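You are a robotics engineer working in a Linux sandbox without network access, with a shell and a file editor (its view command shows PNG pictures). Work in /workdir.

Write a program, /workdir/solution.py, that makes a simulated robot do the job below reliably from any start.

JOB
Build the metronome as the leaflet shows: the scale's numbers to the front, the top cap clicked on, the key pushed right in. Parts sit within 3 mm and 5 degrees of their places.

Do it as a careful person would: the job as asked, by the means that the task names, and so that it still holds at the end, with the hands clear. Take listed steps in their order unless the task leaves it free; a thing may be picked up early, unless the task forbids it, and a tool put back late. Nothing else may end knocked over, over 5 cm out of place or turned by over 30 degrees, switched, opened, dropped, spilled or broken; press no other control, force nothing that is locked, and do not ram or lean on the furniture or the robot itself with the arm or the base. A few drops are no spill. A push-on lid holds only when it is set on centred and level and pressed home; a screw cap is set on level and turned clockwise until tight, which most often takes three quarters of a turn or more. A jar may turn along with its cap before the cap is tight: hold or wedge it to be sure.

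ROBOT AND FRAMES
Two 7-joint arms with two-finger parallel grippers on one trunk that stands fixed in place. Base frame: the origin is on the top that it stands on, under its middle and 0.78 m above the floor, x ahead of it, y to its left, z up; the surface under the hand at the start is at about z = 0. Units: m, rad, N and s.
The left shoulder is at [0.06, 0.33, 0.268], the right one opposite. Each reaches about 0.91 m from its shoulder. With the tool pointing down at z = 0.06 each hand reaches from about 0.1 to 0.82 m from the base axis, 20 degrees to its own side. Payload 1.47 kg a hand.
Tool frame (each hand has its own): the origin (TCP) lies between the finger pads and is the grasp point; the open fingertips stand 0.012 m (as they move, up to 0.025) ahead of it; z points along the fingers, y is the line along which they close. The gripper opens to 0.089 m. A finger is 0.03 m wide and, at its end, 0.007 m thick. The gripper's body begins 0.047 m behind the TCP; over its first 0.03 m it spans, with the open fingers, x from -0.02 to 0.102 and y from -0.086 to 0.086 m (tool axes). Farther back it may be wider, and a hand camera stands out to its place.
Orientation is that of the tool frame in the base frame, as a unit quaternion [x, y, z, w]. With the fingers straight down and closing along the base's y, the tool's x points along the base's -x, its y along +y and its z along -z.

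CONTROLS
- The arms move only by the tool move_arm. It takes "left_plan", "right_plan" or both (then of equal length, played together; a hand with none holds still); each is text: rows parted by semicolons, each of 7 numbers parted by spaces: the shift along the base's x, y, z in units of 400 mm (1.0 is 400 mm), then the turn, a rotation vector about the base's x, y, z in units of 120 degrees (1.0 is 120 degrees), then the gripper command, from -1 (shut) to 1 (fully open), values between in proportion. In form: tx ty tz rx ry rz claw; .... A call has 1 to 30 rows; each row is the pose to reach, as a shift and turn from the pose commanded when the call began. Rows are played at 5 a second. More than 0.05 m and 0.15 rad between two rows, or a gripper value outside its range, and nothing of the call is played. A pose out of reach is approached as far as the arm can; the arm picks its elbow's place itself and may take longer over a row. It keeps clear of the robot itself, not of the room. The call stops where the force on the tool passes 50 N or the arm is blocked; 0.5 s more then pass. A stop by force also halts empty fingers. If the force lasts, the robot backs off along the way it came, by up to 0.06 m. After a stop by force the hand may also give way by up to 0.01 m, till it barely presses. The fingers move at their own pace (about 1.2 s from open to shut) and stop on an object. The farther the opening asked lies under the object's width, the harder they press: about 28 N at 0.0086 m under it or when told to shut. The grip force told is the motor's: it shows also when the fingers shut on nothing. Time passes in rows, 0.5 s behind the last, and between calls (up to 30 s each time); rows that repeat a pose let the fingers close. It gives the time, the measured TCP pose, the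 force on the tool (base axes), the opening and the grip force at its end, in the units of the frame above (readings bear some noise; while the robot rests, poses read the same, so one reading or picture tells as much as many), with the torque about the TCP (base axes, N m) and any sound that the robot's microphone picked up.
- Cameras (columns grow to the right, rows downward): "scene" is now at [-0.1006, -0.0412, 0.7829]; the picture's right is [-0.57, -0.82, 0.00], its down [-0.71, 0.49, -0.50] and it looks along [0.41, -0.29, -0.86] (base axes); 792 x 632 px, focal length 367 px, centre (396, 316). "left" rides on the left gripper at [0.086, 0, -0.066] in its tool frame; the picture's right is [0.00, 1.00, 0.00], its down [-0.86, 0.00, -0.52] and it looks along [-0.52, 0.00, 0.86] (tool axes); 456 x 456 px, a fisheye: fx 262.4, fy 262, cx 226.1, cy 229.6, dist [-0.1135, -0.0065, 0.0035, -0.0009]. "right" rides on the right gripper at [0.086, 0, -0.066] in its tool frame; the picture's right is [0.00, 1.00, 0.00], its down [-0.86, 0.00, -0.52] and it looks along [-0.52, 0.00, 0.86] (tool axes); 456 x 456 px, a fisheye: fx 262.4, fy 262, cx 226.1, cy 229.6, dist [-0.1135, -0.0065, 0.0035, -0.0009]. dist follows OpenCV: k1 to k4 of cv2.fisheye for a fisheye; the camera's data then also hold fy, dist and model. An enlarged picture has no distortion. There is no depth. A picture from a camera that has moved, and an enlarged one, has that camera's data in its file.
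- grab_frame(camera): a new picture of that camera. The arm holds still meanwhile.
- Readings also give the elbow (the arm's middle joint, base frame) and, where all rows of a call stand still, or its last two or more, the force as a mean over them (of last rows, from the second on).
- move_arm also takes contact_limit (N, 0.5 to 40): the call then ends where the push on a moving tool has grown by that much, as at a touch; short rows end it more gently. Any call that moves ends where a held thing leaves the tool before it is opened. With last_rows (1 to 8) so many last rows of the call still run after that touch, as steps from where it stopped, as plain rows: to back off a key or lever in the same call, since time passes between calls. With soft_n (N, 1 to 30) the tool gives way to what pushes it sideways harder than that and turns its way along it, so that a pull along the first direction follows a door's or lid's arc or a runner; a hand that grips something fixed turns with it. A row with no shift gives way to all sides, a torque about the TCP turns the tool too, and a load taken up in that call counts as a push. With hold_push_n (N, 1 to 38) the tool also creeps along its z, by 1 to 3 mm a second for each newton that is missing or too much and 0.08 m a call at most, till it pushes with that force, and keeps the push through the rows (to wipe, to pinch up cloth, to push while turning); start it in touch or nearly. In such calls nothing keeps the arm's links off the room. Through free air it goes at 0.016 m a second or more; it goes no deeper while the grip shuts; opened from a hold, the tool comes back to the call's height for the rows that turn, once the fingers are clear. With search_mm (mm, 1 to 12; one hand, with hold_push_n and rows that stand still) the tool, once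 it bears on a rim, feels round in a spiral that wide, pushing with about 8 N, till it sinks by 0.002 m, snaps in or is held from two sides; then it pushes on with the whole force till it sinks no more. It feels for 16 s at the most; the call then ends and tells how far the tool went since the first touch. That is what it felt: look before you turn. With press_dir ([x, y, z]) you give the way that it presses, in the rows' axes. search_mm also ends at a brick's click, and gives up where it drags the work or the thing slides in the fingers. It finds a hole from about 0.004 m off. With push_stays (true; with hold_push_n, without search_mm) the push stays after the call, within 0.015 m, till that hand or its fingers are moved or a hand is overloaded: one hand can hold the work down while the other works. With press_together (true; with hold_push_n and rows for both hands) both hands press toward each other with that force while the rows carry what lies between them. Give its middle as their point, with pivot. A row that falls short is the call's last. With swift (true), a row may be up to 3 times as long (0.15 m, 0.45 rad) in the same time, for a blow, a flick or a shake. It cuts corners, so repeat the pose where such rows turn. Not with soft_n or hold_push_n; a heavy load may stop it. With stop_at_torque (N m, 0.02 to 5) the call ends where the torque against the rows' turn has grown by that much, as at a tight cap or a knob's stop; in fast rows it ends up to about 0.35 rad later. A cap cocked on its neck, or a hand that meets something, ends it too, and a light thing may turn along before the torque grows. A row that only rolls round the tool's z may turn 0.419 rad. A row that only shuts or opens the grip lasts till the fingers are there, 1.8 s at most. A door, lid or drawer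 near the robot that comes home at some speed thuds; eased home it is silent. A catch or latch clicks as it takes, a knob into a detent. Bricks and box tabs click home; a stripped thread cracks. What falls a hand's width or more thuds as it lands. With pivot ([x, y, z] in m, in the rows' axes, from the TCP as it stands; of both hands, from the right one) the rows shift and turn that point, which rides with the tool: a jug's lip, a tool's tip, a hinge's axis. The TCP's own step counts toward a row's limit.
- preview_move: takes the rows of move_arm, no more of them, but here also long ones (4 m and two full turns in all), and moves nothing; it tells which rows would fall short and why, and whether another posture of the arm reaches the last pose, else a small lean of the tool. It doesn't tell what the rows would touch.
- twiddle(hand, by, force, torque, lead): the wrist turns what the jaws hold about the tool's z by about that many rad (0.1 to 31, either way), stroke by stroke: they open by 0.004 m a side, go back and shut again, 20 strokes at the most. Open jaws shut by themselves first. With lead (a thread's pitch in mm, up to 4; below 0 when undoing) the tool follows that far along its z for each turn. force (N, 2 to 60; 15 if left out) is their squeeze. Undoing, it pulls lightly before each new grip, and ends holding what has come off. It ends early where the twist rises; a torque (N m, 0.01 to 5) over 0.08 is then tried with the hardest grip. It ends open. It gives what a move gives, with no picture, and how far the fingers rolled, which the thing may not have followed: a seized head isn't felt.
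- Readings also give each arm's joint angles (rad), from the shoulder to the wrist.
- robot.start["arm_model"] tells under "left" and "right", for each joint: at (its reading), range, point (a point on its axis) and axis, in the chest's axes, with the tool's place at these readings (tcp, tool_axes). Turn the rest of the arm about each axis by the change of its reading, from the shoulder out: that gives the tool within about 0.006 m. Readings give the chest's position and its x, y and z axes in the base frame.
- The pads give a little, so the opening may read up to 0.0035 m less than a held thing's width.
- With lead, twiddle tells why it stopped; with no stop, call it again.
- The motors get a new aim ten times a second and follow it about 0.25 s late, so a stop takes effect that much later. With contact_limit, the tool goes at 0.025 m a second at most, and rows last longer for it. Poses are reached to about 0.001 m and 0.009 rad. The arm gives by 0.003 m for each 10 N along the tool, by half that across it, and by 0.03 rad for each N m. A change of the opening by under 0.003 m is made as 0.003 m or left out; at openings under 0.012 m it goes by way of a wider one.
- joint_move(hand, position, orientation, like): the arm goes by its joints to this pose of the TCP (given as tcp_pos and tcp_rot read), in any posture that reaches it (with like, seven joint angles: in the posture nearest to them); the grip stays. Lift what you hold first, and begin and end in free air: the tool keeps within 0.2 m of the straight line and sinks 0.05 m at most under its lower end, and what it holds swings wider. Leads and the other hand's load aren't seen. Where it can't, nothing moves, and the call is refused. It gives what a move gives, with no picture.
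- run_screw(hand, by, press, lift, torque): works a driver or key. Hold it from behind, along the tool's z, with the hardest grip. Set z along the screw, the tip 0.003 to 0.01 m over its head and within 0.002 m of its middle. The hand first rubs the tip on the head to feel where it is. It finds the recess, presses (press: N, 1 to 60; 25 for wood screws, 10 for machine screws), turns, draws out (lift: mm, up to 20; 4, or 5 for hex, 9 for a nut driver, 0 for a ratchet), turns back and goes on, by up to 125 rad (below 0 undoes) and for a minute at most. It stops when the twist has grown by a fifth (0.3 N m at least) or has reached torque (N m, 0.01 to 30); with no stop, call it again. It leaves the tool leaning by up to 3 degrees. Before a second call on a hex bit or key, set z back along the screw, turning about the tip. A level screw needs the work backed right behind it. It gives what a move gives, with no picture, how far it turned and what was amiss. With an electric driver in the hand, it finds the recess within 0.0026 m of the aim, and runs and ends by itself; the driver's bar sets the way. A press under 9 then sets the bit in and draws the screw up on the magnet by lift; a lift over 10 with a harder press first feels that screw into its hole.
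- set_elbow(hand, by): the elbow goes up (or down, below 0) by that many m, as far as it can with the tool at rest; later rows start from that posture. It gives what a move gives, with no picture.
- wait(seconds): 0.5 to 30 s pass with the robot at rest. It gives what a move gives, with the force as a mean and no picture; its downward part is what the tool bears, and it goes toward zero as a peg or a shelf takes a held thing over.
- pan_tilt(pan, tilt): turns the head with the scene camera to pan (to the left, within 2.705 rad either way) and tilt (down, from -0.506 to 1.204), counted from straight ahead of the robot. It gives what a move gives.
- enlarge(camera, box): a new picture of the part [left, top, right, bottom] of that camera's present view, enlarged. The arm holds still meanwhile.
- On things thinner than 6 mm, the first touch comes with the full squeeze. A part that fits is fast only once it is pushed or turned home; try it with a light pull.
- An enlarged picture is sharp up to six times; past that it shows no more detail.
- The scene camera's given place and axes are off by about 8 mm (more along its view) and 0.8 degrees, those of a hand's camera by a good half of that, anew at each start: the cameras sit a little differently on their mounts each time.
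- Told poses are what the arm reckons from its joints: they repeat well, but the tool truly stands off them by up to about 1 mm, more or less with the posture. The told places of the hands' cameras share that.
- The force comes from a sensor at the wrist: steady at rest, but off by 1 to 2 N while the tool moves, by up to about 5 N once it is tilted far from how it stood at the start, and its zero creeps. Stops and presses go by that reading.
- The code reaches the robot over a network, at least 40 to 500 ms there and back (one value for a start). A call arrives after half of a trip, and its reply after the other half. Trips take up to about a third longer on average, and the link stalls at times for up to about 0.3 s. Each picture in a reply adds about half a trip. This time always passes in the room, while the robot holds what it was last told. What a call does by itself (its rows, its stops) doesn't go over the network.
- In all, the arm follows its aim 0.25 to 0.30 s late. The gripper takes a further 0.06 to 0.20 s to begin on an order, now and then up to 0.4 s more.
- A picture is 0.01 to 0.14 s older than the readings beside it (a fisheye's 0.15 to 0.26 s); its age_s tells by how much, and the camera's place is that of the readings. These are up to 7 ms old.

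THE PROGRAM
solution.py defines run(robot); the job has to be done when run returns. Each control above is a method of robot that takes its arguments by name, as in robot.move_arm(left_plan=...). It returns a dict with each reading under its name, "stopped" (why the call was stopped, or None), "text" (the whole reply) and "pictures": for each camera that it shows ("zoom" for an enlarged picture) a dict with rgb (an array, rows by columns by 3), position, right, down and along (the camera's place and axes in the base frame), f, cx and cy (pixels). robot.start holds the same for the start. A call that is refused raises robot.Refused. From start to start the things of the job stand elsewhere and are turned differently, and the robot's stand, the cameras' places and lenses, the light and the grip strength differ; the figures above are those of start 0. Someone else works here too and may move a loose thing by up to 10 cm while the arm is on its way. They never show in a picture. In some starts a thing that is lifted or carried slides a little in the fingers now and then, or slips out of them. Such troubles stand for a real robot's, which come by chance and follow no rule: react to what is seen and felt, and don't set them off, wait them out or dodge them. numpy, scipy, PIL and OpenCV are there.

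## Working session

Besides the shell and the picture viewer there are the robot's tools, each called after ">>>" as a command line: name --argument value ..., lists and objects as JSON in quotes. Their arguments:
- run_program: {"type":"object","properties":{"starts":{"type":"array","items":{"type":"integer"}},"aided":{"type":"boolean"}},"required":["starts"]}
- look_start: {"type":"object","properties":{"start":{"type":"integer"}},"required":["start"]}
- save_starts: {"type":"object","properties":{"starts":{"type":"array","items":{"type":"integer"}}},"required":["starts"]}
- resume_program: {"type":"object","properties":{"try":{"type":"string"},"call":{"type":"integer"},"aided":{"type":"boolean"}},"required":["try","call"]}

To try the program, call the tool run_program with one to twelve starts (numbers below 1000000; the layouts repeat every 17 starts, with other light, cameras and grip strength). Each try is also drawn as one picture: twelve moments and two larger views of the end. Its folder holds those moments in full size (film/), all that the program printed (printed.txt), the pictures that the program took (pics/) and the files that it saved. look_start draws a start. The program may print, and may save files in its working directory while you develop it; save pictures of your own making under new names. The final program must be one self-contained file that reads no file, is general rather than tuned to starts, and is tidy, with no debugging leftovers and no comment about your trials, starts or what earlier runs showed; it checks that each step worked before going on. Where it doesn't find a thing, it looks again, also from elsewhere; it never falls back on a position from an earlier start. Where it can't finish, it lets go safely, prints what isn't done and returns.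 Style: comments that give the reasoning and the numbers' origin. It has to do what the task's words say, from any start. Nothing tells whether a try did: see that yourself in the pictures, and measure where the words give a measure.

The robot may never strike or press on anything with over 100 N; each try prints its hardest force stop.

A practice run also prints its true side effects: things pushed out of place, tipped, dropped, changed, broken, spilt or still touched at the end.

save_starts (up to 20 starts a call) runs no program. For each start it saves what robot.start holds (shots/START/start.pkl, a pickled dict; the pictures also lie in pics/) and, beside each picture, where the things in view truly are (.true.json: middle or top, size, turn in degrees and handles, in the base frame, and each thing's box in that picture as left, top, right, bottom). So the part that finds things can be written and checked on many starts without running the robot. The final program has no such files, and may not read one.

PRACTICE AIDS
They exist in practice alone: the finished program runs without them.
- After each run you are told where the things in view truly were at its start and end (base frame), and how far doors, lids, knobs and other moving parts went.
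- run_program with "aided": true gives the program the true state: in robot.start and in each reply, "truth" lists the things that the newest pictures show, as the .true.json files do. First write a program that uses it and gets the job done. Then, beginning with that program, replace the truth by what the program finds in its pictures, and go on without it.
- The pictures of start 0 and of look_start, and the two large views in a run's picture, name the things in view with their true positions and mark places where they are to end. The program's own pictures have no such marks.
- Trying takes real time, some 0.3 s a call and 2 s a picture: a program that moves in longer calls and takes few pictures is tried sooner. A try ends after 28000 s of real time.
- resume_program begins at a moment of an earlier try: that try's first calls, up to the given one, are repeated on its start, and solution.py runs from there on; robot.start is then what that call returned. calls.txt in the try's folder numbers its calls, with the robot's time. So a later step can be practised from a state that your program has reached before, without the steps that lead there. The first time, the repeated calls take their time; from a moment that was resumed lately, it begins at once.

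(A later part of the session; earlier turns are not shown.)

```bash
cd /workdir && cat src/c_shape.py src/d_parts.py
```

```text
# -------------------------------------------------------------------- shapes

def rectangle(xs, ys, z):
    return [(xs[0], ys[0], z), (xs[1], ys[0], z), (xs[1], ys[1], z), (xs[0], ys[1], z)]


class Shape:
    """A thing's edges, as points with tangents, and the solids that hide them.

    It is built in mm and kept in m.
    """

    def __init__(self, spacing=2.0):
        self.spacing = spacing
        self.edges, self.barrels, self.solids, self.bounds = [], [], [], []
        self.corners = np.zeros((0, 3))

    def line(self, start, end):
        start, end = np.array(start, float), np.array(end, float)
        # A long edge errs as a whole, so it must not outweigh the short ones by much.
        count = int(np.clip(norm(end - start) / self.spacing, 8, 22))
        points = np.linspace(start, end, count + 2)[1:-1]
        self.edges.append(np.c_[points * MM, np.tile(unit(end - start), (len(points), 1))])
        return self

    def loop(self, corners):
        for index, corner in enumerate(corners):
            self.line(corners[index - 1], corner)
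        return self

    def circle(self, centre, radius, axis):
        first = unit(np.cross(axis, np.roll(axis, 1)))
        angles = np.linspace(0, 2 * np.pi, max(int(7 * radius / self.spacing), 20), endpoint=False)
        spokes = np.outer(np.cos(angles), first) + np.outer(np.sin(angles), np.cross(axis, first))
        return np.c_[(centre + radius * spokes) * MM, np.cross(axis, spokes)]

    def ring(self, centre, radius):
        self.edges.append(self.circle(centre, radius, (0, 0, 1)))
        return self

    def solid(self, corners):
        corners = np.array(corners) * MM
        self.corners = np.vstack([self.corners, corners])
        self.bounds.append((corners.min(axis=0), corners.max(axis=0)))
        self.solids.append(np.unique(ConvexHull(corners).equations.round(7), axis=0))
        return self

    def frustum(self, foot, top, with_foot=False):
        for low, high in zip(foot, top):
            self.line(low, high)
        if with_foot:
            self.loop(foot)
        return self.loop(top).solid(foot + top)

    def block(self, xs, ys, zs, with_foot=False):
        return self.frustum(rectangle(xs, ys, zs[0]), rectangle(xs, ys, zs[1]), with_foot)

    def screen(self, xs, ys, zs):
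        """A block that only hides."""
        return self.solid(rectangle(xs, ys, zs[0]) + rectangle(xs, ys, zs[1]))

    def barrel(self, start, end, radius):
        """A cylinder; its two outlines depend on where it is seen from."""
        axis = self.line(start, end).edges.pop()
        self.barrels.append((axis, radius * MM))
        rims = [self.circle(centre, radius, axis[0, 3:])[:, :3] for centre in (start, end)]
        return self.solid(np.vstack(rims) / MM)

    def hides(self, points, eye):
        """Which points a solid hides from the eye (both in the shape's frame)."""
        hidden = np.zeros(len(points), bool)
        for planes in self.solids:
            # The solid is shrunk a little, so that it does not hide its own edges.
            outside = points @ planes[:, :3].T + planes[:, 3] + 0.15 * MM
            rate = (eye - points) @ planes[:, :3].T + 1e-12
            crossing = -outside / rate
            enter = np.where(rate < 0, crossing, 0).max(axis=1)
            leave = np.where(rate > 0, crossing, 1).min(axis=1)
            hidden |= np.maximum(enter, 0) < np.minimum(leave, 1)
        return hidden

    def outline(self, eye):
        """The edge points that the eye sees, each with its tangent."""
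        edges = list(self.edges)
        for axis, radius in self.barrels:
            aside = np.c_[radius * unit(np.cross(axis[:, 3:], eye - axis[:, :3])), 0 * axis[:, 3:]]
            edges += [axis + aside, axis - aside]
        edges = np.vstack(edges)
        return edges[~self.hides(edges[:, :3], eye)]

    def points(self):
        edges = self.edges + [axis for axis, _ in self.barrels]
        return np.vstack([self.corners] + [edge[:, :3] for edge in edges])

    def gap(self, points, enough):
        """How far the nearest of the points is from the shape, up to enough."""
        for planes, (low, high) in zip(self.solids, self.bounds):
            near = points[((points > low - enough) & (points < high + enough)).all(axis=1)]
            if len(near):
                enough = min(enough, (planes[:, :3] @ near.T + planes[:, 3:]).max(axis=0).min())
        return enough


# The kit's measures, in mm, come from calibrated close-ups of the parts. Each
# part's frame has its origin under its middle (the key's on its axis) and is
# turned as in the finished metronome: x to the back, y to the left, z up. The
# board's frame is the plinth's, on top of the mat.

def plinth_shape():
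    shape = Shape(3.0).block((-59.8, 59.8), (-59.8, 59.8), (0.5, 15.9), with_foot=True)
    for y in (-1, 1):
        shape.ring((14, 16 * y, 30), 1.7).barrel((14, 16 * y, 16), (14, 16 * y, 28), 3)
        for x in (-1, 1):
            shape.loop(rectangle((39 * x, 45 * x), (39 * y, 45 * y), 21))
            shape.screen((39 * x, 45 * x), (39 * y, 45 * y), (16, 21))
    for x in (-83.5, 83.5):                 # the mat's borders beside the plinth
        shape.line((x, -110, 0), (x, 110, 0))
    return shape


def movement_shape():
    shape = Shape().block((-26, 26), (-24, 24), (0, 13.9))
    shape.block((-10, 6), (-24, 24), (14, 27.9)).block((-10, 6), (-12.9, 12.9), (28, 39.9))
    shape.loop(rectangle((-4.5, 0.4), (-9.6, 9.6), 40))
    shape.ring((16, -16, 13.9), 3.5).ring((16, 16, 13.9), 3.5)
    shape.ring((-18, 0, 39.7), 6).ring((-18, 0, 39.7), 2.6)
    return shape.barrel((-18, 0, 14), (-18, 0, 39.5), 6)


def scale_shape():
    return Shape().block((-1.9, 1.9), (-8.9, 8.9), (0.1, 149.9), with_foot=True)


def rod_shape():
    shape = Shape(1.0).barrel((0, 0, 0), (0, 0, 85), 2.2).barrel((0, 0, 89), (0, 0, 153), 2.2)
    shape.barrel((0, 0, 85), (0, 0, 89), 5).ring((0, 0, 85.1), 5).ring((0, 0, 89), 5)
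    return shape.ring((0, 0, 155), 1).ring((0, 0, 2), 2.2)


def weight_shape():
    shape = Shape().barrel((0, 0, 0), (0, 0, 16), 10.4)
    return shape.ring((0, 0, 16), 10.3).ring((0, 0, 15.9), 2.9).ring((0, 0, 0), 10.3)


def case_shape():
    foot, top = rectangle((-54, 54), (-54, 54), 0), rectangle((-37.3, 11.3), (-24, 24), 184)
    shape = Shape(4.0).frustum(foot, top, with_foot=True)
    shape.loop(rectangle((-31.3, 5.3), (-18.1, 18.1), 184))
    shape.loop([(-50.8, 42.2, 36), (-50.8, -42.2, 36), (-38.1, -19.3, 176), (-38.1, 19.3, 176)])
    return shape.loop([(-11, -49.2, 30), (3, -49.2, 30), (3, -51.4, 16), (-11, -51.4, 16)])


def cap_shape():
    shape = Shape().block((-26, 26), (-25.7, 25.7), (3.6, 10.2), with_foot=True)
    shape.block((-17.6, 17.6), (-17.6, 17.6), (3.4, 0))
    shape.screen((-4.5, 4.5), (-4.5, 4.5), (10.2, 27))
    return shape.ring((0, 0, 24.5), 8.7).barrel((0, 0, 20), (0, 0, 24.5), 8.7)


def key_shape():
    shape = Shape().block((-1.8, 1.8), (-36, -19), (-11.8, 11.8), with_foot=True)
    return shape.barrel((0, -19, 0), (0, 34, 0), 2.5).line((-1, 36, 0), (1, 36, 0))


def slot_shape():
    """The scale's holder."""
    return Shape().block((-11.3, 11.3), (-16, 16), (0, 20)).loop(rectangle((-2.5, 2.5), (-9.7, 9.7), 20))


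def socket_shape():
    """The rod's holder."""
    return Shape().barrel((0, 0, 0), (0, 0, 30), 11).ring((0, 0, 30), 10.9).ring((0, 0, 29.9), 3)


def fittings_shape():
    """What is fixed on the board besides the plinth: the parts' holders."""
    shape = Shape().screen((36, 58), (118.6, 150.6), (0, 20))
    shape.barrel((41, 204, 0), (41, 204, 31), 11)
    for x in (-54.3, -41.7):
        for y in (-295.5, -267.5):
            shape.screen((x - 3, x + 3), (y - 3, y + 3), (0, 15))
    return shape


def surroundings_shape():
    """Where the hand may not go, in the board's frame."""
    # The leaflet leans back from just behind the board.
    shape = Shape().solid(rectangle((90, 300), (-215, 215), -8) + rectangle((90, 300), (-215, 215), 48)
                          + rectangle((280, 300), (-215, 215), 305))
    # Other gear stands behind the board, closest at its right end, and under a shelf.
    shape.screen((125, 500), (-700, -215), (-8, 125)).screen((200, 500), (215, 700), (-8, 125))
    shape.screen((235, 500), (-700, 700), (-8, 800))
    # The left hand watches from high off the board's left end.
    shape.screen((-130, 80), (470, 800), (400, 800))
    # A lamp's shade hangs over the board's left end.
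    return shape.barrel((131, 320, 295), (131, 320, 460), 78)


def hand_shape(opening):
    """What the gripper hides of a picture, in the tool's frame."""
    shape = Shape().screen((-30, 30), (-70, 70), (-100, -43))
    half, tip = opening / 2 / MM, finger_reach(opening) / MM
    for side in (-1, 1):
        inner = side * (half - 0.8)
        shape.screen((-16, 16), (inner, side * (half + 8)), (tip - 20, tip + 1))
        shape.screen((-16, 16), (inner, side * (half + 14)), (tip - 45, tip - 6))
        shape.screen((-16, 16), (inner, side * (half + 40)), (-50, tip - 36))
    return shape


@lru_cache(maxsize=64)
def hand_skin(opening):
    """Points on the hand's surface, in the tool's frame, for keeping it clear."""
    half, tip = opening / 2 / MM, finger_reach(opening) / MM
    boxes = [((-26, 26), (-60, 60), (-80, -47), 7),         # body
             ((-37, 37), (-63, 63), (-150, -80), 8),
             ((-58, -33), (-18, 18), (-125, -75), 8),       # cable socket
             ((70, 103), (-17, 17), (-86, -48), 7),         # camera
             ((37, 80), (-6, 6), (-120, -75), 8)]           # its bracket
    for side in (-1, 1):
        boxes += [((-15, 15), (side * half, side * (half + 7)), (tip - 10, tip), 4),
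                  ((-15, 15), (side * half, side * (half + 12)), (tip - 36, tip - 10), 5),
                  ((-16, 16), (side * half, side * (half + 24)), (tip - 55, tip - 36), 7),
                  ((-16, 16), (side * half, side * (half + 43)), (-77, tip - 55), 7)]
    points = [[(42 * np.cos(angle), 42 * np.sin(angle), z)  # wrist
               for angle in np.arange(0, 360, 20) * DEG for z in range(-290, -150, 15)]]
    for *spans, spacing in boxes:
        axes = [np.linspace(a, b, int(np.ceil(abs(b - a) / spacing)) + 1) for a, b in spans]
        grid = np.stack(np.meshgrid(*axes), axis=-1).reshape(-1, 3)
        points.append(grid[(grid[:, :, None] == np.array(spans)).any(axis=(1, 2))])
    return np.vstack(points) * MM


class Grip:
    """A way to hold a part: the tool's pose in its frame, and the width there.

    The fingertips reach to the point tips, with their middle aside of it by
    slide along the tool's x. They open by spare more than the width, and enough
    for a thin part to lean. A makeshift grip only takes the part to a better
    place; a low one goes down to what it lies on; a roll turns the grip about the
    part's y. Lengths in mm, angles in degrees.
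    """

    def __init__(self, tips, width, yaw, lean, slide, spare=8, makeshift=False, low=False, roll=0):
        self.width, self.kind = width * MM, (tips, lean, slide)
        self.opening = max(width + spare, 22) * MM
        self.makeshift, self.low, self.roll, self.rank = makeshift, low, roll * DEG, 0
        self.pose = (turn(y=self.roll) @ hand_pose(np.array(tips) * MM, yaw * DEG, lean * DEG)
                     @ shift(x=slide * MM, z=-finger_reach(self.width)))


def grips_at(tips, width, yaws, leans=(0,), slides=(0,), **options):
    return [Grip(tips, width, yaw, lean, slide, **options)
            for lean in leans for slide in slides for yaw in yaws]


def side_grips(z, past, width, yaws, leans, low=False):
    """Makeshift grips for a part that has fallen over: at height z, so far past its axis.

    A leaning hand reaches a thin part on the mat with the fingers' corners alone.
    """
    return [Grip((side * past * np.cos(yaw * DEG), side * past * np.sin(yaw * DEG), z), width, yaw,
                 side * lean, -15 * side * np.sign(90 - lean) * low, makeshift=True, low=low)
            for lean in leans for side in (-1, 1) for yaw in yaws]


def stick_grips(width, yaws):
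    """Side grips on the scale or the rod. The first ones, which lean along it, can stand it up."""
    return [grip for z, leans in ((138, (45, 35, 28, 25)), (120, (45,)), (135, (90,)), (110, (90, 70)),
                                  (65, (90, 70, 110)), (35, (90, 110, 135)), (12, (90, 110, 135, 152)))
            for past, low in ((6, False), (2, True)) for grip in side_grips(z, past, width, yaws, leans, low)]


def spins(count):
    return headings(np.arange(count) * 360 / count)


def flips(z):
    """No turn, and the half turn end over end at height z."""
    return [np.eye(4), shift(z=2 * z * MM) @ turn(y=np.pi)]


class Part:
    """One part of the kit and what is known of where it is. Lengths in mm, angles in degrees.

    base: the part that it goes on; seat: its place in that part's frame.
    way, depth: the direction in which it goes in, and how far from the mouth.
    nose: its point that meets the mouth first; hover: how far off it is lined up, and at what yaw.
    grips: the ways to hold it, the surest first.
    play: how its pose may differ from the seat (three shifts, three turns).
    twins: the turns that leave it the same; look_alikes: those that only a close look tells apart.
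    rests: the turns about x and y in which it may come to lie after a fall.
    holder: its place on the board, if it comes in a holder; holder_shape: that holder's edges.
    sides: the two yaws from which it is checked.
    """

    def __init__(self, name, shape, base=None, seat=(0, 0, 0), depth=0, grips=(),
                 hover=(0, 0, 10, 0), way=(0, 0, -1), nose=(0, 0, 0), play=(1.5, 1.5, 0.3, 0.2, 0.2, 1),
                 twins=spins(1), look_alikes=spins(1), rests=((0, 0),), holder=None, holder_shape=None,
                 sides=(-115, 120)):
        self.name, self.shape, self.base = name, shape, base
        self.seat = shift(*np.array(seat) * MM)
        self.way, self.depth = np.array(way), depth * MM
        self.nose, self.hover = np.array(nose) * MM, shift(*np.array(hover[:3]) * MM) @ turn(z=hover[3] * DEG)
        self.slim = name in ("scale", "rod", "weight")      # measured from the side as well
        # The scale's long straight edges find more of their like by chance than those of other parts.
        self.chance = 0.1 if name == "scale" else 0.0
        self.grips, self.play, self.sides = grips, play, sides
        for index, grip in enumerate(grips):
            grip.rank = np.log1p(sum(other.kind != grip.kind for other in grips[:index]))
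        self.twins, self.look_alikes = twins, look_alikes
        self.holder, self.holder_shape = holder and shift(*np.array(holder) * MM), holder_shape
        self.middle = (shape.corners.min(axis=0) + shape.corners.max(axis=0)) / 2
        self.size = np.ptp(shape.corners, axis=0).max()
        self.length = self.size * np.eye(3)[np.ptp(shape.corners, axis=0).argmax()]     # as a vector
        self.rests = [self.resting(turn(x * DEG, y * DEG)) for x, y in rests]
        self.pose = None
        self.last_held = None   # its pose before it slipped or was laid down
        self.astray = False     # whether it lies otherwise than upright on the mat, in its holder or its seat
        self.tumbled = False    # whether it ever did
        self.roll = 0.0         # how far it is turned on its seat: the key may go in with its wing flat
        self.doubts = 0         # grow when a close look or the fingers do not find it
        self.dead_ends = []     # where it was sought in vain since the fingers last touched it
        self.fitted, self.tries, self.presses = base is None, 0, 0

    def resting(self, spin):
        """Its pose when it lies turned like that on a level surface, with its middle over the origin."""
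        return shift(*-apply(spin, self.middle)[:2], -apply(spin, self.shape.corners)[:, 2].min()) @ spin

    def stances(self):
        """All its rests at all headings, in steps that move its ends by 2.5 mm."""
        return [heading @ rest for rest in self.rests for heading in spins(max(int(1.25 * self.size / MM), 36))]

    def goal(self, short=0.0, roll=None):
        """Its pose when it is that far short of its seat."""
        return (self.base.pose @ self.seat @ shift(*-short * self.way)
                @ turn(y=self.roll if roll is None else roll))

    def next_roll(self):
        """The hand can turn the seated key by 45 degrees at a time."""
        return min(self.roll + 45 * DEG, 0.0)

    def ideal(self):
        """Its pose on the plinth, if no seat under it had any play."""
        return self.base.ideal() @ self.seat if self.base else self.pose

    def corners(self):
        return apply(self.pose, self.shape.corners)

    def off_centre(self):
        """How far its middle is to the back and to the left of the ideal."""
        return (apply(inv(self.ideal()) @ self.pose, self.middle) - self.middle)[:2]

    def left_to_go(self):
        return (self.nose - apply(inv(self.goal()) @ self.pose, self.nose)) @ self.way

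    def misfit(self, point):
        """How far the part is off its seat: the distance at a point of it, and the angle."""
        off = inv(self.goal()) @ self.pose
        return norm(apply(off, point) - point), min(norm(turn_of(off @ twin)) for twin in self.twins)

    def at_seat(self):
        """Whether it is past the mouth of its seat, so that it only needs pressing or setting right."""
        distance, angle = self.misfit(self.nose)
        return distance < np.clip(self.depth - 4 * MM, 3 * MM, 12 * MM) and angle < 10 * DEG

    def in_place(self):
        """The job's 3 mm and 5 degrees, less the error of measuring them."""
        distance, angle = self.misfit(self.nose if self.name == "rod" else self.middle)
        if self.name == "key":              # its hole holds it sideways
            distance = self.left_to_go()
        return distance < 2.6 * MM and angle < 4.5 * DEG and not self.roll


def make_kit():
    """The parts in the leaflet's order."""
    plinth = Part("plinth", plinth_shape())
    movement = Part(
        "movement", movement_shape(), plinth, seat=(-2, 0, 16), depth=14, nose=(16, 0, 0),
        rests=((0, 0), (90, 0), (-90, 0), (0, -93), (0, 128)),
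        grips=grips_at((-2, 0, 9), 48, (0, 180), (-6, 6, -15, 15, -25, 25))
        + grips_at((-9, 0, 20), 30, (-90, 90), (0, -6, -12, 12))
        + grips_at((-2, 0, 31), 26, (0, 180), (0, -6, 6), (0, -7, 7))
        + grips_at((0, 0, 6), 52, (-90, 90), (0, -6, -12, 12), (0, -9, 9))
        + side_grips(7, -5, 52, (-90, 90), (70, 85)) + side_grips(9, -3, 48, (0, 180), (70, 85)))
    scale = Part(
        "scale", scale_shape(), movement, seat=(-2, 0, 28), depth=12, hover=(0, 0, 22, -45),
        play=(1.5, 1.5, 0.3, 2, 2, 2), rests=((0, 90), (90, 0)),
        holder=(47, 134.5, 0), holder_shape=slot_shape(),
        grips=grips_at((0, 0, 112), 4, (-90, 90), spare=28) + grips_at((0, 0, 125), 18, (0,), slides=(9,))
        + stick_grips(18, (0, 180)) + stick_grips(4, (-90, 90)))
    rod = Part(
        "rod", rod_shape(), movement, seat=(-18, 0, 14), depth=26, hover=(0, 22, 10, 0),
        play=(0.8, 0.8, 0.3, 2, 2, 0), twins=spins(24), look_alikes=flips(77.5), rests=((0, 90),),
        holder=(41.5, 204.6, 0), holder_shape=socket_shape(),
        grips=grips_at((0, 0, 114), 4.5, (0,), slides=(-7, -10)) + stick_grips(4.5, (0,)))
    weight = Part(
        "weight", weight_shape(), rod, seat=(0, 0, 89), depth=66, hover=(0, 0, 25, 0),
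        twins=[flip @ spin for flip in flips(8) for spin in spins(24)], rests=((0, 0), (0, 90)),
        grips=grips_at((0, 0, 8), 21, (0,), (0, 8, 16), (-7,))
        + grips_at((0, 0, 10), 21, (0,), (0, -15, 15, -30, 30), (0, -7, 7))
        + grips_at((0, 0, 12.3), 21, (0,), spare=3.5, makeshift=True)
        + grips_at((0, 0, 14), 21, (0,), (-45, 45), makeshift=True) + side_grips(12, 3, 21, (0,), (75,)))
    case = Part(
        "case", case_shape(), plinth, seat=(0, 0, 16), depth=5, hover=(0, 0, 183, 0),
        play=(2, 2, 0.3, 0.2, 0.2, 2),
        grips=grips_at((-7, 0, 163), 55, (0, 180), (0, -10, 10)))
    cap = Part(
        "cap", cap_shape(), case, seat=(-13, 0, 181), depth=3, hover=(0, 0, 25, 0),
        twins=spins(2), rests=((0, 0), (0, 140), (0, 180)),
        grips=grips_at((0, 0, 13), 18, range(-180, 180, 15))
        + grips_at((0, 0, 17), 18, range(-180, 180, 15), (-20, 20))
        + side_grips(9, 3, 52, (0, 90), (90, 100)) + side_grips(12, 3, 52, (0, 90), (140, 160, 180)))
    key = Part(
        "key", key_shape(), plinth, seat=(-4.2, -43, 39), depth=16, hover=(0, -40, 0, 0),
        way=(0, 1, 0), nose=(0, 36, 0), play=(1.5, 3, 0.5, 1, 5, 2), sides=(-70, -130),
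        twins=[np.eye(4), turn(y=np.pi)], rests=((0, -90), (0, 0)), holder=(-48.6, -290.6, 14),
        grips=grips_at((0, -25, 1), 4, (90,), (45,))
        + grips_at((0, -32, -2), 24, (90,), (45,), (15,), low=True, roll=90)
        + grips_at((0, -27, -2), 24, (-90, 90), (0,), (0, -10, 10), makeshift=True, low=True, roll=90)
        + grips_at((0, -27, 2), 4, (-90, 90), makeshift=True)
        + [grip for roll in (90, 0) for grip in grips_at(
            (0, 18, -2.5), 5, (-90, 90), (0,), (-18, 0, 18), makeshift=True, low=True, roll=roll)])
    return [plinth, movement, scale, rod, weight, case, cap, key]


BOARD_TOP = 8 * MM
BOARD_HALF = (87.5 * MM, 350 * MM)
PLINTH_TOP, PLINTH_HALF = 16 * MM, 60 * MM
```

```bash
cd /workdir && cat src/e_vision.py src/f_camera.py
```

```text
# -------------------------------------------------------------------- vision

def camera_pose(picture):
    pose = shift(*picture["position"])
    axes = np.array([picture["right"], picture["down"], picture["along"]]).T
    pose[:3, :3] = Rotation.from_matrix(axes).as_matrix()
    return pose


def sample(image, pixels):
    pixels = pixels.astype(np.float32)
    return cv2.remap(image, pixels[..., 0], pixels[..., 1], cv2.INTER_LINEAR,
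                     borderMode=cv2.BORDER_REPLICATE)


class View:
    """An enlarged picture, with the tool's pose and the camera's mount on it."""

    def __init__(self, picture, tool, mount, arms):
        self.rgb, self.focal = picture["rgb"], picture["f"]
        self.centre = np.array([picture["cx"], picture["cy"]]) - 0.5
        self.tool, self.mount = tool, mount
        self.from_side = len(arms) > 1
        self.hands = [(hand_shape(arm.opening), arm.pose) for arm in arms]
        # The root brings edges in the shade up to those in the light.
        self.image = cv2.GaussianBlur(np.sqrt((self.rgb.astype(np.float32) + 4) / 259), (0, 0), 0.8)
        self.directions = directions(self.image)

    @property
    def camera(self):
        return self.tool @ self.mount

    def project(self, points):
        local = apply(inv(self.camera), points)
        return self.focal * local[..., :2] / np.maximum(local[..., 2:], 1e-6) + self.centre

    def shows(self, points, screens=()):
        pixels = self.project(points)
        shown = ((pixels > 4) & (pixels < np.array(self.rgb.shape[1::-1]) - 5)).all(axis=1)
        for shape, pose in [*self.hands, *screens]:
            back = inv(pose)
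            shown[shown] = ~shape.hides(apply(back, points[shown]), place_of(back @ self.camera))
        return shown

    def edges(self, shape, pose, screens=()):
        """The shape's edge points that this picture would show."""
        edges = shape.outline(place_of(inv(pose) @ self.camera))
        return edges[self.shows(apply(pose, edges[:, :3]), screens)]

    def match(self, shape, pose, reach, screens=()):
        """Seeks an edge in the picture within reach of each seen edge point."""
        edges = self.edges(shape, pose, screens)
        return Matches(self, edges, pose, reach) if len(edges) > 3 else None


class Matches:
    """For edge points of a shape, the lines in a picture that they belong on."""

    def __init__(self, view, edges, pose, reach):
        self.view, self.points = view, edges[:, :3]
        pixels = view.project(apply(pose, self.points))
        along = unit(view.project(apply(pose, self.points + 0.1 * MM * edges[:, 3:])) - pixels)
        self.normals = along[:, ::-1] * (1, -1)
        depth = apply(inv(view.camera) @ pose, self.points)[:, 2]
        self.pixel = depth / view.focal                 # a pixel's size at each point
        span = np.maximum(reach / self.pixel, 2.0)[:, None]
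        steps = np.arange(-np.ceil(span.max()) - 2, np.ceil(span.max()) + 3)
        across = pixels[:, None] + steps[None, :, None] * self.normals[:, None]
        # Averaging along the edge takes out the grain.
        strips = [sample(view.image, across + side * along[:, None])
                  for side in np.linspace(-3, 3, 5)]
        slope = norm(np.gradient(np.mean(strips, axis=0), axis=1), axis=2)
        before, here, after = slope[:, :-2], slope[:, 1:-1], slope[:, 2:]
        steps = steps[1:-1]
        peaks = (here >= before) & (here > after) & (np.abs(steps) <= span)
        best = (peaks * here * np.exp(-(steps / span) ** 2)).argmax(axis=1)
        pick = np.arange(len(best)), best
        bend = np.maximum(2 * here[pick] - before[pick] - after[pick], 1e-9)
        offset = steps[best] + np.clip((after[pick] - before[pick]) / (2 * bend), -0.5, 0.5)
        self.targets = pixels + offset[:, None] * self.normals
        # An edge counts as far as it stands out from the grain and runs the right way.
        strength = (peaks * here)[pick] ** 2
        lengthwise = (norm(strips[-1] - strips[0], axis=2)[:, 1:-1][pick] / 6) ** 2
        self.trust = strength / (strength + 8 * lengthwise + 0.008 ** 2)

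    def misses(self, pose):
        """How far each point lies off its line, in m at the thing."""
        pixels = self.view.project(apply(pose, self.points))
        return ((pixels - self.targets) * self.normals).sum(axis=1) * self.pixel


def fit(arrange, spreads, start, reaches=(3, 2, 1.2, 0.8, 0.8)):
    """Finds the numbers that lay shapes on the edges in pictures.

    arrange(numbers) gives a list of (view, shape, pose, screens). spreads tells
    how far from zero each number is expected, and reaches how far edges are
    sought in each round, in mm; start is the first guess, in spreads. Returns the
    numbers and the share of the edge points that lie on an edge in the end.
    """
    scaled = start

    def misses(scaled):
        return np.concatenate([found.misses(item[2]) for found, item
                               in zip(matches, arrange(scaled * spreads)) if found])

    for reach in reaches:
        matches = [view.match(shape, pose, reach * MM, screens)
                   for view, shape, pose, screens in arrange(scaled * spreads)]
        if not any(matches):
            return scaled * spreads, 0.0
        trust = np.concatenate([found.trust for found in matches if found])
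        # An edge is known to half a pixel, and its bevel adds a fifth of a mm.
        noise = np.hypot(np.concatenate([found.pixel for found in matches if found]) / 2, 0.2 * MM)
        miss = misses(scaled)
        slopes = np.stack([(misses(scaled + step) - miss) / 0.01
                           for step in 0.01 * np.eye(len(scaled))], axis=1)
        change = np.zeros(len(scaled))
        for _ in range(4):
            scale = np.maximum(noise, reach * MM / 3)
            weights = trust / (1 + ((miss + slopes @ change) / scale) ** 2)
            # Neighbours on an edge err alike: about ten count as one.
            weighted = slopes.T * weights / (10 * scale ** 2)
            change = -np.linalg.solve(weighted @ slopes + np.eye(len(scaled)),
                                      weighted @ miss + scaled)
        scaled = scaled + change
    return scaled * spreads, np.mean(trust * np.exp(-(misses(scaled) / (2.5 * noise)) ** 2))


def directions(image):
    """For each pixel, which way an edge runs there and how clearly.

    A direction is given by its doubled angle, which is the same for light on
    dark and dark on light.
    """
    dy, dx = np.gradient(image, axis=(0, 1))
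    doubled = np.dstack([(dy * dy - dx * dx).sum(axis=2), (-2 * dx * dy).sum(axis=2)])
    return doubled / ((dx * dx + dy * dy).sum(axis=2, keepdims=True) + 0.02 ** 2)


def doubled(tangents):
    angle = 2 * np.arctan2(tangents[..., 1], tangents[..., 0])
    return np.stack([np.cos(angle), np.sin(angle)], axis=-1)


def guesses(views, shape, pose, spreads, screens, about, count):
    """The likeliest of many random changes to a pose, in spreads.

    The best of each lot, judged on blurred pictures, are scattered again, more
    narrowly and with less blur.
    """
    seen = [(view, view.edges(shape, pose, screens)) for view in views if count]
    seen = [(view, edges[::len(edges) // 100 + 1]) for view, edges in seen if len(edges)]
    if not seen:
        return []

    def placed(points, changes):
        turns = Rotation.from_rotvec((changes * spreads)[:, 3:]).as_matrix()
        points = apply(inv(about) @ pose, points) @ turns.transpose(0, 2, 1)
        return apply(about, points + (changes * spreads)[:, None, :3])

    def ranked(changes, blur):
        score = 0
        for view, edges in seen:
            pixels = view.project(placed(edges[:, :3], changes))
            tangents = view.project(placed(edges[:, :3] + MM * edges[:, 3:], changes)) - pixels
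            width = max(blur * view.focal / norm(place_of(about) - place_of(view.camera)), 1.0)
            field = sample(cv2.GaussianBlur(view.directions, (0, 0), width), pixels)
            score = score + (field * doubled(tangents)).sum(axis=(1, 2))
        return changes[np.argsort(-score)]

    chance, blur, scatter = np.random.default_rng(0), max(spreads[:3].max() / 4, 1.3 * MM), 0.2
    changes = ranked(chance.normal(0, 1.3, (2500, 6)), blur)
    while blur > MM:
        blur *= 0.55
        changes = ranked(np.repeat(changes[:100], 15, axis=0) + chance.normal(0, scatter, (1500, 6)), blur)
        scatter *= 0.55
    points, chosen = placed(seen[0][1][:, :3], changes), []
    while len(changes) and len(chosen) < count:
        chosen.append(changes[0])
        apart = np.abs(points - points[0]).max(axis=(1, 2)) > 3 * MM
        changes, points = changes[apart], points[apart]
    return chosen


def fit_pose(views, shape, pose, spreads, screens=(), about=None, tries=0):
    """Refines a pose, from itself and from so many tries further off.

    spreads are three shifts (mm) and three turns (degrees) in the frame about, by
    default the shape's own. Returns the pose and its share of edges found.
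    """
    about = pose if about is None else about
    within = inv(about) @ pose
    spreads = np.array(spreads) * np.repeat([MM, DEG], 3)

    def arrange(numbers):
        there = about @ nudge(numbers[:6]) @ within
        return [(view, shape, shift(*numbers[6:] * view.from_side) @ there, screens) for view in views]

    starts = [np.zeros(6)] + guesses(views, shape, pose, spreads, screens, about, tries)
    if any(view.from_side for view in views):
        # The two arms agree to about a mm, so the left camera may show it shifted by that.
        spreads, starts = np.r_[spreads, [0.8 * MM] * 3], np.pad(starts, ((0, 0), (0, 3)))
    # Of two fits that are about as good, the nearer one is the likelier.
    numbers, share = max((fit(arrange, spreads, start) for start in starts),
                         key=lambda result: result[1] - 0.01 * norm(result[0] / (spreads + 1e-9)))
    return about @ nudge(numbers[:6]) @ within, share


def sweep(view, shape, middle, half_size, stances, count, before=None):
    """The likeliest poses of a shape in one of the stances, in a level area around middle.

    The picture is laid flat at each height where the shape has level edges.
    There the edges look the same wherever the shape stands, so that one
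    correlation tries all places. What an earlier view before shows too counts less.
    """
    cell = max(1.2 * norm(place_of(view.camera) - middle) / view.focal, 0.7 * MM)
    margin = int(max(norm(apply(stance, shape.points())[:, :2], axis=1).max() for stance in stances) / cell) + 5
    xs, ys = (np.arange(-int(half / cell) - margin, int(half / cell) + margin + 1) * cell
              for half in half_size)
    grid = np.stack(np.meshgrid(xs, ys, 0.0), axis=-1).reshape(-1, 3) + middle

    @lru_cache(maxsize=None)
    def field(view, height):
        pixels = view.project(grid + (0, 0, height)).reshape(len(ys), len(xs), 2)
        inside = ((pixels > 1) & (pixels < np.array(view.rgb.shape[1::-1]) - 2)).all(axis=2)
        return directions(sample(view.image, pixels)) * inside[..., None]

    def scores(view, stamps):
        return cv2.GaussianBlur(sum(cv2.matchTemplate(field(view, height), stamp, cv2.TM_CCORR)
                                    for height, stamp in stamps.items()), (0, 0), 0.7)

    found = []
    for stance in stances:
        edges = shape.outline(apply(inv(stance), place_of(view.camera) - middle))
        edges = np.c_[apply(stance, edges[:, :3]), edges[:, 3:] @ stance[:3, :3].T]
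        edges = edges[np.abs(edges[:, 5]) < 0.7]
        cells = np.round(edges[:, :2] / cell).astype(int) + margin
        heights = np.where(np.abs(edges[:, 5]) < 0.01, edges[:, 2].round(3), 4 * (edges[:, 2] / 4).round(3))
        stamps = {height: np.zeros((2 * margin + 1, 2 * margin + 1, 2), np.float32) for height in heights}
        for height, (column, row), angle in zip(heights, cells, doubled(edges[:, 3:])):
            stamps[height][row, column] += angle / len(edges)
        score = scores(view, stamps)
        if before:
            score -= 0.7 * np.maximum(cv2.dilate(scores(before, stamps), np.ones((3, 3))), 0)
        rows, columns = np.nonzero(score == cv2.dilate(score, np.ones((9, 9))))
        for index in np.argsort(-score[rows, columns])[:count]:
            row, column = rows[index], columns[index]
            place = middle + np.array([xs[column + margin], ys[row + margin], 0])
            found.append((score[row, column], shift(*place) @ stance))
    poses = []
    for _, pose in sorted(found, key=lambda item: -item[0]):
        if all(norm(place_of(pose) - place_of(other)) > 4 * MM
               or norm(turn_of(inv(other) @ pose)) > 20 * DEG for other in poses):
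            poses.append(pose)
            if len(poses) == count:
                break
    return poses


class Camera:
    """The camera on a hand. The other hand may be in its view, too."""

    def __init__(self, robot, arm, *other):
        self.robot, self.arm, self.arms = robot, arm, (arm, *other)
        self.lens = robot.start["pictures"][arm.side]
        self.told_mount = inv(arm.pose) @ camera_pose(self.lens)
        self.mount = self.told_mount

    def look(self, points, margin=0.0):
        """An enlarged picture that holds the points, with a margin round them."""
        lens = self.lens
        local = apply(inv(self.arm.pose @ self.mount), points)
        angle = np.minimum(np.arccos(unit(local)[:, 2]), 1.1)
        radius = angle * np.polyval([*lens["dist"][::-1], 1], angle ** 2)
        pixels = lens["f"] * radius[:, None] * unit(local[:, :2]) + (lens["cx"], lens["cy"])
        size = np.array(lens["rgb"].shape[1::-1])
        extra = lens["f"] * margin / norm(local, axis=1).mean()
        low, high = pixels.min(axis=0) - extra, pixels.max(axis=0) + extra
        # No smaller than a sixth, past which nothing is gained, and off the fisheye's rim.
        middle = np.clip((low + high) / 2, size / 7, size * 6 / 7)
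        low = np.maximum(np.minimum(low, middle - size / 12), size / 20)
        high = np.minimum(np.maximum(high, middle + size / 12), size * 19 / 20)
        box = [int(round(number)) for number in (*low, *high)]
        picture = self.robot.enlarge(camera=self.arm.side, box=box)["pictures"]["zoom"]
        # The picture's data give the tool's pose more finely than the readings do.
        tool = camera_pose(picture) @ inv(self.told_mount)
        return View(picture, tool, self.mount, self.arms)

    def calibrate(self, sightings, points):
        """Finds the mount with which all sightings of one fixed thing agree.

        Each sighting is a view and the pose at which it showed the thing.
        Returns the thing's true pose and the worst view's miss in pixels.
        """
        targets = [view.project(apply(pose, points)) for view, pose in sightings]
        first, mount = sightings[0][1], self.mount
        level = shift(first[0, 3], first[1, 3], BOARD_TOP) @ turn(z=yaw_of(first))
        # The mount's stated error; the thing is level on the board as far as the arm is true.
        spreads = np.array([4 * MM] * 3 + [0.5 * DEG] * 3 + [20 * MM, 20 * MM, 0.4 * MM]
                           + [0.15 * DEG, 0.15 * DEG, 3 * DEG])

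        def misses(scaled):
            numbers, parts = scaled * spreads, []
            for (view, _), target in zip(sightings, targets):
                view.mount = self.mount = mount @ nudge(numbers[:6])
                parts.append(view.project(apply(level @ nudge(numbers[6:]), points)) - target)
            return np.array(parts)

        scaled = least_squares(lambda scaled: np.r_[misses(scaled).ravel(), scaled],
                               np.zeros(12), loss="soft_l1").x
        return level @ nudge((scaled * spreads)[6:]), norm(misses(scaled), axis=2).mean(axis=1).max()
```

```bash
cd /workdir && cat src/g_bench.py
```

```text
# --------------------------------------------------------------------- bench

CLEAR = 10 * MM         # kept from all things on the way: rows cut corners by a few mm
TIGHT = 2 * MM          # the least room that the hand is lowered into: twice its error
MOST_LEAN = 66 * DEG    # of the hand: any further, and its cable socket would touch the mat


class Bench:
    """What stands where: for keeping the hand clear and telling what hides what."""

    def __init__(self, robot):
        self.shoulder = np.add(robot.start["chest position"],
                               robot.start["arm_model"]["right"]["point"][0])
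        # The arm keeps its hand 80 mm from the axes of the arms' columns and of the head's post.
        self.trunk, (x, y, z) = Shape().barrel((0, 0, 0), (0, 0, 800), 80), self.shoulder / MM
        for side in (y, -y):
            self.trunk.barrel((x, side, 0), (x, side, z + 50), 80)
        self.kit = make_kit()
        self.fittings, self.surroundings = fittings_shape(), surroundings_shape()
        self.board = None

    def __getitem__(self, name):
        return next(part for part in self.kit if part.name == name)

    def loose(self):
        return [part for part in self.kit if not part.fitted]

    def put(self, part, pose):
        """Gives the part a new pose. What is fitted on it goes along."""
        for other in self.kit:
            if other.base is part and other.fitted and part.pose is not None:
                self.put(other, pose @ inv(part.pose) @ other.pose)
        part.pose = pose

    def in_holder(self, part, pose):
        """Whether the part is in its holder at this pose, either way up."""
        return (part.holder is not None and np.sin(tilt_of(pose)) < 10 * DEG
                and norm(apply(self.board @ part.holder - pose, part.middle)) < 8 * MM)

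    def things(self, *without):
        return [(self.fittings, self.board)] + [(part.shape, part.pose) for part in self.kit
                                                if part.pose is not None and part not in without]

    def gap(self, points, enough, *without):
        """How far the points are from the nearest thing, up to enough."""
        for shape, pose in [(self.surroundings, self.board), (self.trunk, np.eye(4)), *self.things(*without)]:
            enough = shape.gap(apply(inv(pose), points), enough)
        return enough

    def rest_yaw(self, tool):
        """The yaw at which the wrist is unwound there: the camera faces away from the shoulder."""
        outward = place_of(tool) - self.shoulder
        return 0.8 * np.arctan2(outward[1], outward[0])

    def winding(self, tool):
        """How far the wrist is wound. Wound far to the right, the elbow swings toward the head."""
        return wrap(yaw_of(tool) - self.rest_yaw(tool), middle=20 * DEG)

    def spare_reach(self, tool):
        """By how much the arm could fold further at this pose.

        The wrist joint lies 0.247 m behind the TCP and 0.076 m aside, toward the
        shoulder. The elbow's stop keeps it 0.134 m from there.
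        """
        shoulder = apply(inv(tool), self.shoulder)
        return np.hypot(norm(shoulder[:2]) - 0.076, shoulder[2] + 0.247) - 0.134

    def height(self, points):
        """How far the lowest of the points is over the board or, beside it, the table."""
        over_board = (np.abs(apply(inv(self.board), points)[:, :2]) < np.add(BOARD_HALF, TIGHT)).all(axis=1)
        return (points[:, 2] - BOARD_TOP * over_board).min()

    def gaps(self, part, pose):
        """How far the part would be from the mat, from the holders, from the plinth and from each other part."""
        points = apply(pose, part.shape.points())
        return [self.height(points)] + [shape.gap(apply(inv(there), points), CLEAR)
                                        for shape, there in self.things(part)]

    def bears(self, part, pose):
        """Whether the part could rest at this pose: it touches something, and is not sunk in what is solid."""
        gaps = self.gaps(part, pose)
        return self.in_holder(part, pose) or min(gaps) < 4 * MM and min(gaps[:3]) > -3 * MM

    def landing(self, part, pose):
        """Where the part would come down, were it let go at this pose."""
        while min(self.gaps(part, pose)) > MM:
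            pose = shift(z=-2 * MM) @ pose
        return pose

    def room_for(self, part, grip, pose):
        """The open hand's clearance at the part, were it there, and on its way up."""
        tool, gap = pose @ grip.pose, CLEAR
        if np.pi - tilt_of(tool) > MOST_LEAN or min(
                self.spare_reach(shift(z=rise) @ tool) for rise in (0, 0.05, 0.1)) < 8 * MM:
            return 0.0
        skin = apply(tool, hand_skin(grip.opening)) + (0, 0, 4.5 * MM * grip.low)
        if self.height(skin) < TIGHT:
            return 0.0
        # A leaning hand must not end up under the lamp.
        for rise in (0, 0.015, 0.03, 0.05) + (0.12, 0.2) * grip.makeshift:
            if gap > TIGHT:
                gap = self.gap(skin + (0, 0, rise), gap, part)
        return gap

    def takes(self, part, pose, grips):
        """Yields the ways to take the part at pose: their worth, the grip and the twin pose."""
        for grip in grips:
            for twin in part.twins:
                room = self.room_for(part, grip, pose @ twin)
                if room > TIGHT:
                    # Room counts most, then a sure grip, then an unwound wrist.
                    ends = [pose @ twin] + [part.goal(roll=-grip.roll)] * (not grip.makeshift)
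                    wound = sum(self.winding(end @ grip.pose) ** 2 for end in ends)
                    # On a fallen part both fingers should reach down alike, with the wrist well up.
                    _, uneven, down = np.abs((pose @ twin @ grip.pose)[2, :3])
                    awkward = (10 * uneven + 2 * max(0.7 - down, 0)) * grip.makeshift
                    yield min(room, 6 * MM) / MM - grip.rank - wound / 6 - awkward, grip, pose @ twin

    def free_places(self, part, rests):
        """Poses on the mat where the part could lie well apart, the nearest first."""
        places = [self.board @ shift(x, y) for x in (-0.04, -0.01, 0.02) for y in np.arange(-0.3, 0.31, 0.04)]
        for place in sorted(places, key=lambda place: norm(place_of(place) - apply(part.pose, part.middle))):
            for pose in [place @ spin @ rest for rest in rests for spin in spins(12)]:
                on_board = np.abs(apply(inv(self.board) @ pose, part.shape.corners)[:, :2]) < BOARD_HALF
                if on_board.all() and self.gap(apply(pose, part.shape.points()), 2 * CLEAR, part) > 1.5 * CLEAR:
                    yield pose

    def tipped(self, part, grip, place):
        """The pose in which the part is let go at the place.

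        Where the hand would lean by over 45 degrees, a squat part is set on its edge
        and drops the rest of the way: they all right themselves from 50 degrees.
        """
        fingers = (place @ grip.pose)[:3, 2]
        excess = np.arccos(np.clip(-fingers[2], -1, 1)) - 45 * DEG
        if part.holder is not None or tilt_of(place) > DEG or excess < DEG:
            return place
        spin = turn(*unit(np.cross(fingers, (0, 0, -1))) * min(excess, 50 * DEG)) @ moved_to(place, (0, 0, 0))
        return shift(*apply(place, part.middle * (1, 1, 0))) @ part.resting(spin)

    def plan(self, part):
        """The part's next move: the grip, its twin pose, and the place to take it to (None: its seat).

        The search goes backward from the seat: first to places where it stands
        upright, then to places where it lies, and can be taken for those. It
        returns None if the fingers can't get round the part.
        """
        seated = part.at_seat()
        leads = {grip: None for grip in part.grips if not grip.makeshift and self.room_for(
            part, grip, part.goal(roll=part.next_roll() if seated else -grip.roll)) > TIGHT}
        takes = [take[1:] for take in sorted(self.takes(part, part.pose, leads if seated else part.grips),
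                                             key=lambda take: -take[0])]
        for grip, pose in takes:
            if grip in leads and (not seated or norm(turn_of(inv(part.goal()) @ pose)) < 12 * DEG):
                return grip, pose, None
        upright = ([self.board @ part.holder @ spin for spin in spins(max(len(part.twins), 2))]
                   if part.holder_shape else self.free_places(part, part.rests[:1]))
        rests = [rest @ spin for rest in part.rests for spin in spins(2 if part.name == "scale" else 1)]
        lying = [self.free_places(part, rests) for _ in range(2)]
        for places in [upright, *lying] if takes and not seated else ():
            onward = list(leads)
            for place in places:
                if any(worth + grip.rank * (grip.makeshift or grip.low) > 4
                       for worth, grip, _ in self.takes(part, place, onward)):
                    for grip in set(part.grips) - set(leads):
                        if self.room_for(part, grip, self.tipped(part, grip, place)) > 2 * TIGHT:
                            leads[grip] = self.tipped(part, grip, place)
                if any(grip in leads for grip, _ in takes[:3]) and not part.holder_shape:
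                    break
            for grip, pose in takes:
                if grip in leads:
                    return grip, pose, leads[grip]
        return None

    def plan_rake(self, part):
        """How the shut fingertips can push a low part to where it has more room: their pose, and the shift."""
        skin, floor = hand_skin(0), max(part.corners()[:, 2].min(), BOARD_TOP) + MM
        half = part.length * max(0.5 - 0.01 / part.size, 0)
        pushes = [(spot, spin[:3, 0] * far) for spin in spins(8) for far in (0.03, 0.06)
                  for spot in apply(part.pose, part.middle + np.linspace(-half, half, 5))
                  if abs(apply(inv(self.board), spot + spin[:3, 0] * far)[0]) < 0.06
                  and part.corners()[:, 2].max() < 0.07 and not part.at_seat()]
        pushes.sort(key=lambda push: -self.gap(sum(push) + ((0, 0, 0), (0, 0, 0.06)), 0.06, part))

        def free(tool, *without):
            return all(self.spare_reach(pose) > 8 * MM and self.gap(apply(pose, skin), CLEAR, *without) > TIGHT
                       for pose in (shift(z=rise) @ tool for rise in (1.2 * MM, 0.02, 0.04, 0.15)))

        for spot, way in pushes[:40]:
            for lean in (0, -25, 25):
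                for back in np.outer((0.013, 0.02, 0.03, 0.045), unit(way)):
                    tips = np.r_[(spot - back)[:2], floor] / MM
                    for grip in grips_at(tips, 0, (0, 90, -90, 45, -45, 135, 180), (lean,), (15 * np.sign(lean),)):
                        if free(grip.pose) and all(free(shift(*step) @ grip.pose, part)
                                                   for step in np.linspace(back + way, 0, 8)):
                            return grip.pose, back + way
        part.tries += 3         # a new look seldom changes that
        raise Trouble("the hand can't get at the %s" % part.name)


class Hand:
    """The working hand: goes round things, and keeps track of what it holds."""

    def __init__(self, robot, bench):
        self.arm, self.bench = Arm(robot, "right"), bench
        self.part = None        # the part in the fingers
        self.grip = None        # the grip on it
        self.width = None       # the opening on it
        self.source = None      # where it was taken
        self.taken = None       # its pose in the tool's frame as it was taken
        self.hold = None        # and as it was last seen
        self.caution = {}       # once it has met something on its way, it goes under a force limit

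    def route(self, goal):
        """Rows that lead round or over things to goal, no higher than they must."""
        bench, start = self.bench, self.arm.aim
        swing = bench.rest_yaw(goal) + bench.winding(goal) - self.arm.wound_yaw()
        if self.part:
            skin = np.vstack([hand_skin(self.width), apply(self.hold, self.part.shape.points())])
        else:
            skin = np.vstack([hand_skin(self.arm.opening), hand_skin(self.arm.asked)])

        def gap(pose):
            points = apply(pose, skin)
            return bench.gap(points, min(CLEAR, bench.height(points)), self.part)

        ends, known = [(end[:2, 3], gap(end)) for end in (start, goal)], {}

        def clear(pose):
            """Close to an end of the way, it may be as tight as it is there."""
            least = min(there + norm(pose[:2, 3] - place) / 4 for place, there in ends)
            return bench.spare_reach(pose) > 2 * MM and gap(pose) > min(least, CLEAR) - 1.5 * MM

        def passable(first, last, by):
            key = (first.tobytes(), last.tobytes())
            if key not in known:
                poses = rows_between(first, last, 0.012, by)
                known[key] = all(map(clear, poses[::-5] + poses))
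            return known[key]

        plumb = [hand_pose((0, 0, 0), yaw_of(end)) for end in (start, goal)]

        def legs(stop, out, back):
            first, last = at_height(start, out), at_height(goal, back)
            if stop is None:
                return [(start, first, 0), (first, last, swing), (last, goal, 0)]
            top = max(out, back)
            corners = [start, first] + [moved_to(end, (*stop, height)) for end, height in (
                (start, out), (start, top), (plumb[0], top), (plumb[1], top), (goal, top), (goal, back))]
            corners += [last, goal]
            return list(zip(corners, corners[1:], (0, 0, 0, 0, swing, 0, 0, 0, 0)))

        def cost(way):
            """Height counts double: a part that slips should not fall far."""
            return len(way) * 0.007 + sum(norm((a - b)[:3, 3] * (1, 1, 2)) for a, b, _ in way)

        # The wrist turns on the way or, where there is no room for that, at a stop.
        stops = [None, start[:2, 3], goal[:2, 3]] + [
            apply(bench.board, (x, y, 0))[:2] for x, end in ((-0.03, 0.3), (0.03, 0.15))
            for y in np.arange(-end, end + 0.01, 0.1)]
        heights = [end[2, 3] + rise for end in (start, goal)
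                   for rise in (0, 0.015, 0.03, 0.06, 0.1, 0.15, 0.22, 0.3)]
        for way in sorted((legs(stop, out, back) for stop in stops
                           for out in heights for back in heights), key=cost):
            if all(passable(*leg) for leg in way[-1:] + way):
                return [pose for first, last, by in way if by or not np.allclose(first, last)
                        for pose in rows_between(first, last, 0.025, by) + [last]]
        raise Trouble("there is no clear way for the hand")

    def play(self, poses, **options):
        """Plays rows; returns whether they all ran. Raises if the part is lost."""
        stopped = self.arm.play(poses, **options)
        note("stop", stopped) if stopped else None
        if self.part:
            self.part.pose = self.arm.pose @ self.hold
            if "left the tool" in (stopped or "") or self.arm.opening < self.width / 2:
                part, self.part = self.part, None
                part.last_held, part.pose = part.pose, None
                raise Trouble("the %s slipped out of the fingers" % part.name)
        return not stopped

    def travel(self, goal):
        self.arm.trim()
        if not self.play(self.route(goal) + [goal], **self.caution):
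            if self.arm.reply["stopped"]:
                self.caution = {"contact_limit": 10}
            raise Trouble("the arm was stopped on its way")
        note("aim", inv(self.arm.aim) @ self.arm.pose) if norm(place_of(self.arm.aim) - place_of(self.arm.pose)) > 1.5 * MM else None

    def slide(self, goal, step=0.012, rest=0, **options):
        """Goes straight to goal; returns whether it got there."""
        return self.play(rows_between(self.arm.aim, goal, step) + [goal] * rest, **options)

    def slide_by(self, way, step=0.012, rest=0, **options):
        return self.slide(shift(*way) @ self.arm.aim, step, rest, **options)

    def close_on(self, part, grip):
        self.arm.grip(0.0)
        part.dead_ends = []
        # The pads give by up to 3.5 mm.
        if not max(grip.width - 4 * MM, grip.width / 3) < self.arm.opening < grip.width + 3 * MM:
            part.doubts += 2
            raise Trouble("the fingers shut to %.1f mm on the %s" % (self.arm.opening / MM, part.name))
        self.part, self.grip, self.width, self.source = part, grip, self.arm.opening, part.pose
        self.taken = self.hold = inv(self.arm.pose) @ part.pose

    def open(self, opening):
        self.part = None
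        self.arm.grip(opening)

    def draw_off(self):
        """Opens the empty fingers a little and rises to where they can open fully."""
        self.open(max(self.arm.opening + 0.006, 0.02))
        skin = apply(self.arm.aim, hand_skin(FULL_OPENING))
        rise = max(np.arange(0.03, 0.13, 0.015), key=lambda rise: self.bench.gap(skin + (0, 0, rise), CLEAR))
        self.slide_by((0, 0, rise), 0.005, contact_limit=8)


class Helper:
    """The left hand: it watches from the side, and keeps the loose plinth from sliding away from the key."""

    # Rolled by 35 degrees, its camera sees the plinth, the hand clears the case,
    # and the shut fingers meet the plinth's side with an edge.
    ROLLED = turn(x=-35 * DEG) @ hand_pose((0, 0, 0), np.pi)

    def __init__(self, robot):
        self.arm, self.trail, self.touching = Arm(robot, "left"), [], False
        self.way = self.free = None

    def park(self):
        """Out of the right arm's way, passing in front of the lamp.

        The hand may start close by the lamp's shade, 0.39 m ahead, or even partly
        under it. So it first feels its way out on the level. If it is behind the
        shade, the arm passes on the shade's left, and that is where it goes first.
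        """
        x, y, z = place_of(self.arm.aim)
        y += 0.16 * (x > 0.42)
        for place in ((x, y, z), (0.24, y, z)):
            if self.arm.move(moved_to(self.arm.aim, place), 0.005, contact_limit=4):
                raise Trouble("the left hand met something on its way")
        self.arm.set_opening(0)
        for place in ((0.24, y, 0.46), (0.26, 0.26, 0.48)):
            if self.arm.move(moved_to(self.arm.aim, place)):
                raise Trouble("the left arm was stopped on its way")

    def watch(self, board):
        self.arm.move(board @ shift(0, 0.52, 0.44) @ self.ROLLED, rest=4)
        note("watch", self.arm.joints, np.array(self.arm.reply["left_elbow"]) / MM)

    def set_against(self, plinth):
        near = plinth @ shift(0, 0.078, 0.008) @ self.ROLLED @ shift(z=-finger_reach(0))
        for pose in (moved_to(self.arm.aim, (0.23, 0.1, 0.3)), shift(-0.05, 0.03, 0.1) @ near, near):
            self.trail.append(self.arm.aim)
            if self.arm.move(pose, 0.025, rest=2):
                raise Trouble("the left arm was stopped on its way")
        self.trail.append(near)
        self.way, self.free = -plinth[:3, 1], self.arm.force
        if not self.arm.move(shift(*0.02 * self.way) @ near, 0.7 * MM, contact_limit=2.5):
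            raise Trouble("the left hand found no plinth")
        self.touching = True

    def push_back(self, push, reply):
        """Takes up two thirds of the key's push; the plinth's friction on the mat holds the rest."""
        if self.touching:
            self.arm.read(reply)
            missing = 0.67 * push - (self.free - self.arm.force) @ self.way
            if abs(missing) > 1.5:
                self.arm.move(shift(*0.3 * MM * missing * self.way) @ self.arm.aim)
            note("back", push, missing, (self.free - self.arm.force) @ self.way, self.arm.pose[1, 3] / MM)

    def withdraw(self):
        self.touching = False
        while self.trail:
            self.arm.move(self.trail.pop(), 0.025, rest=1)
```

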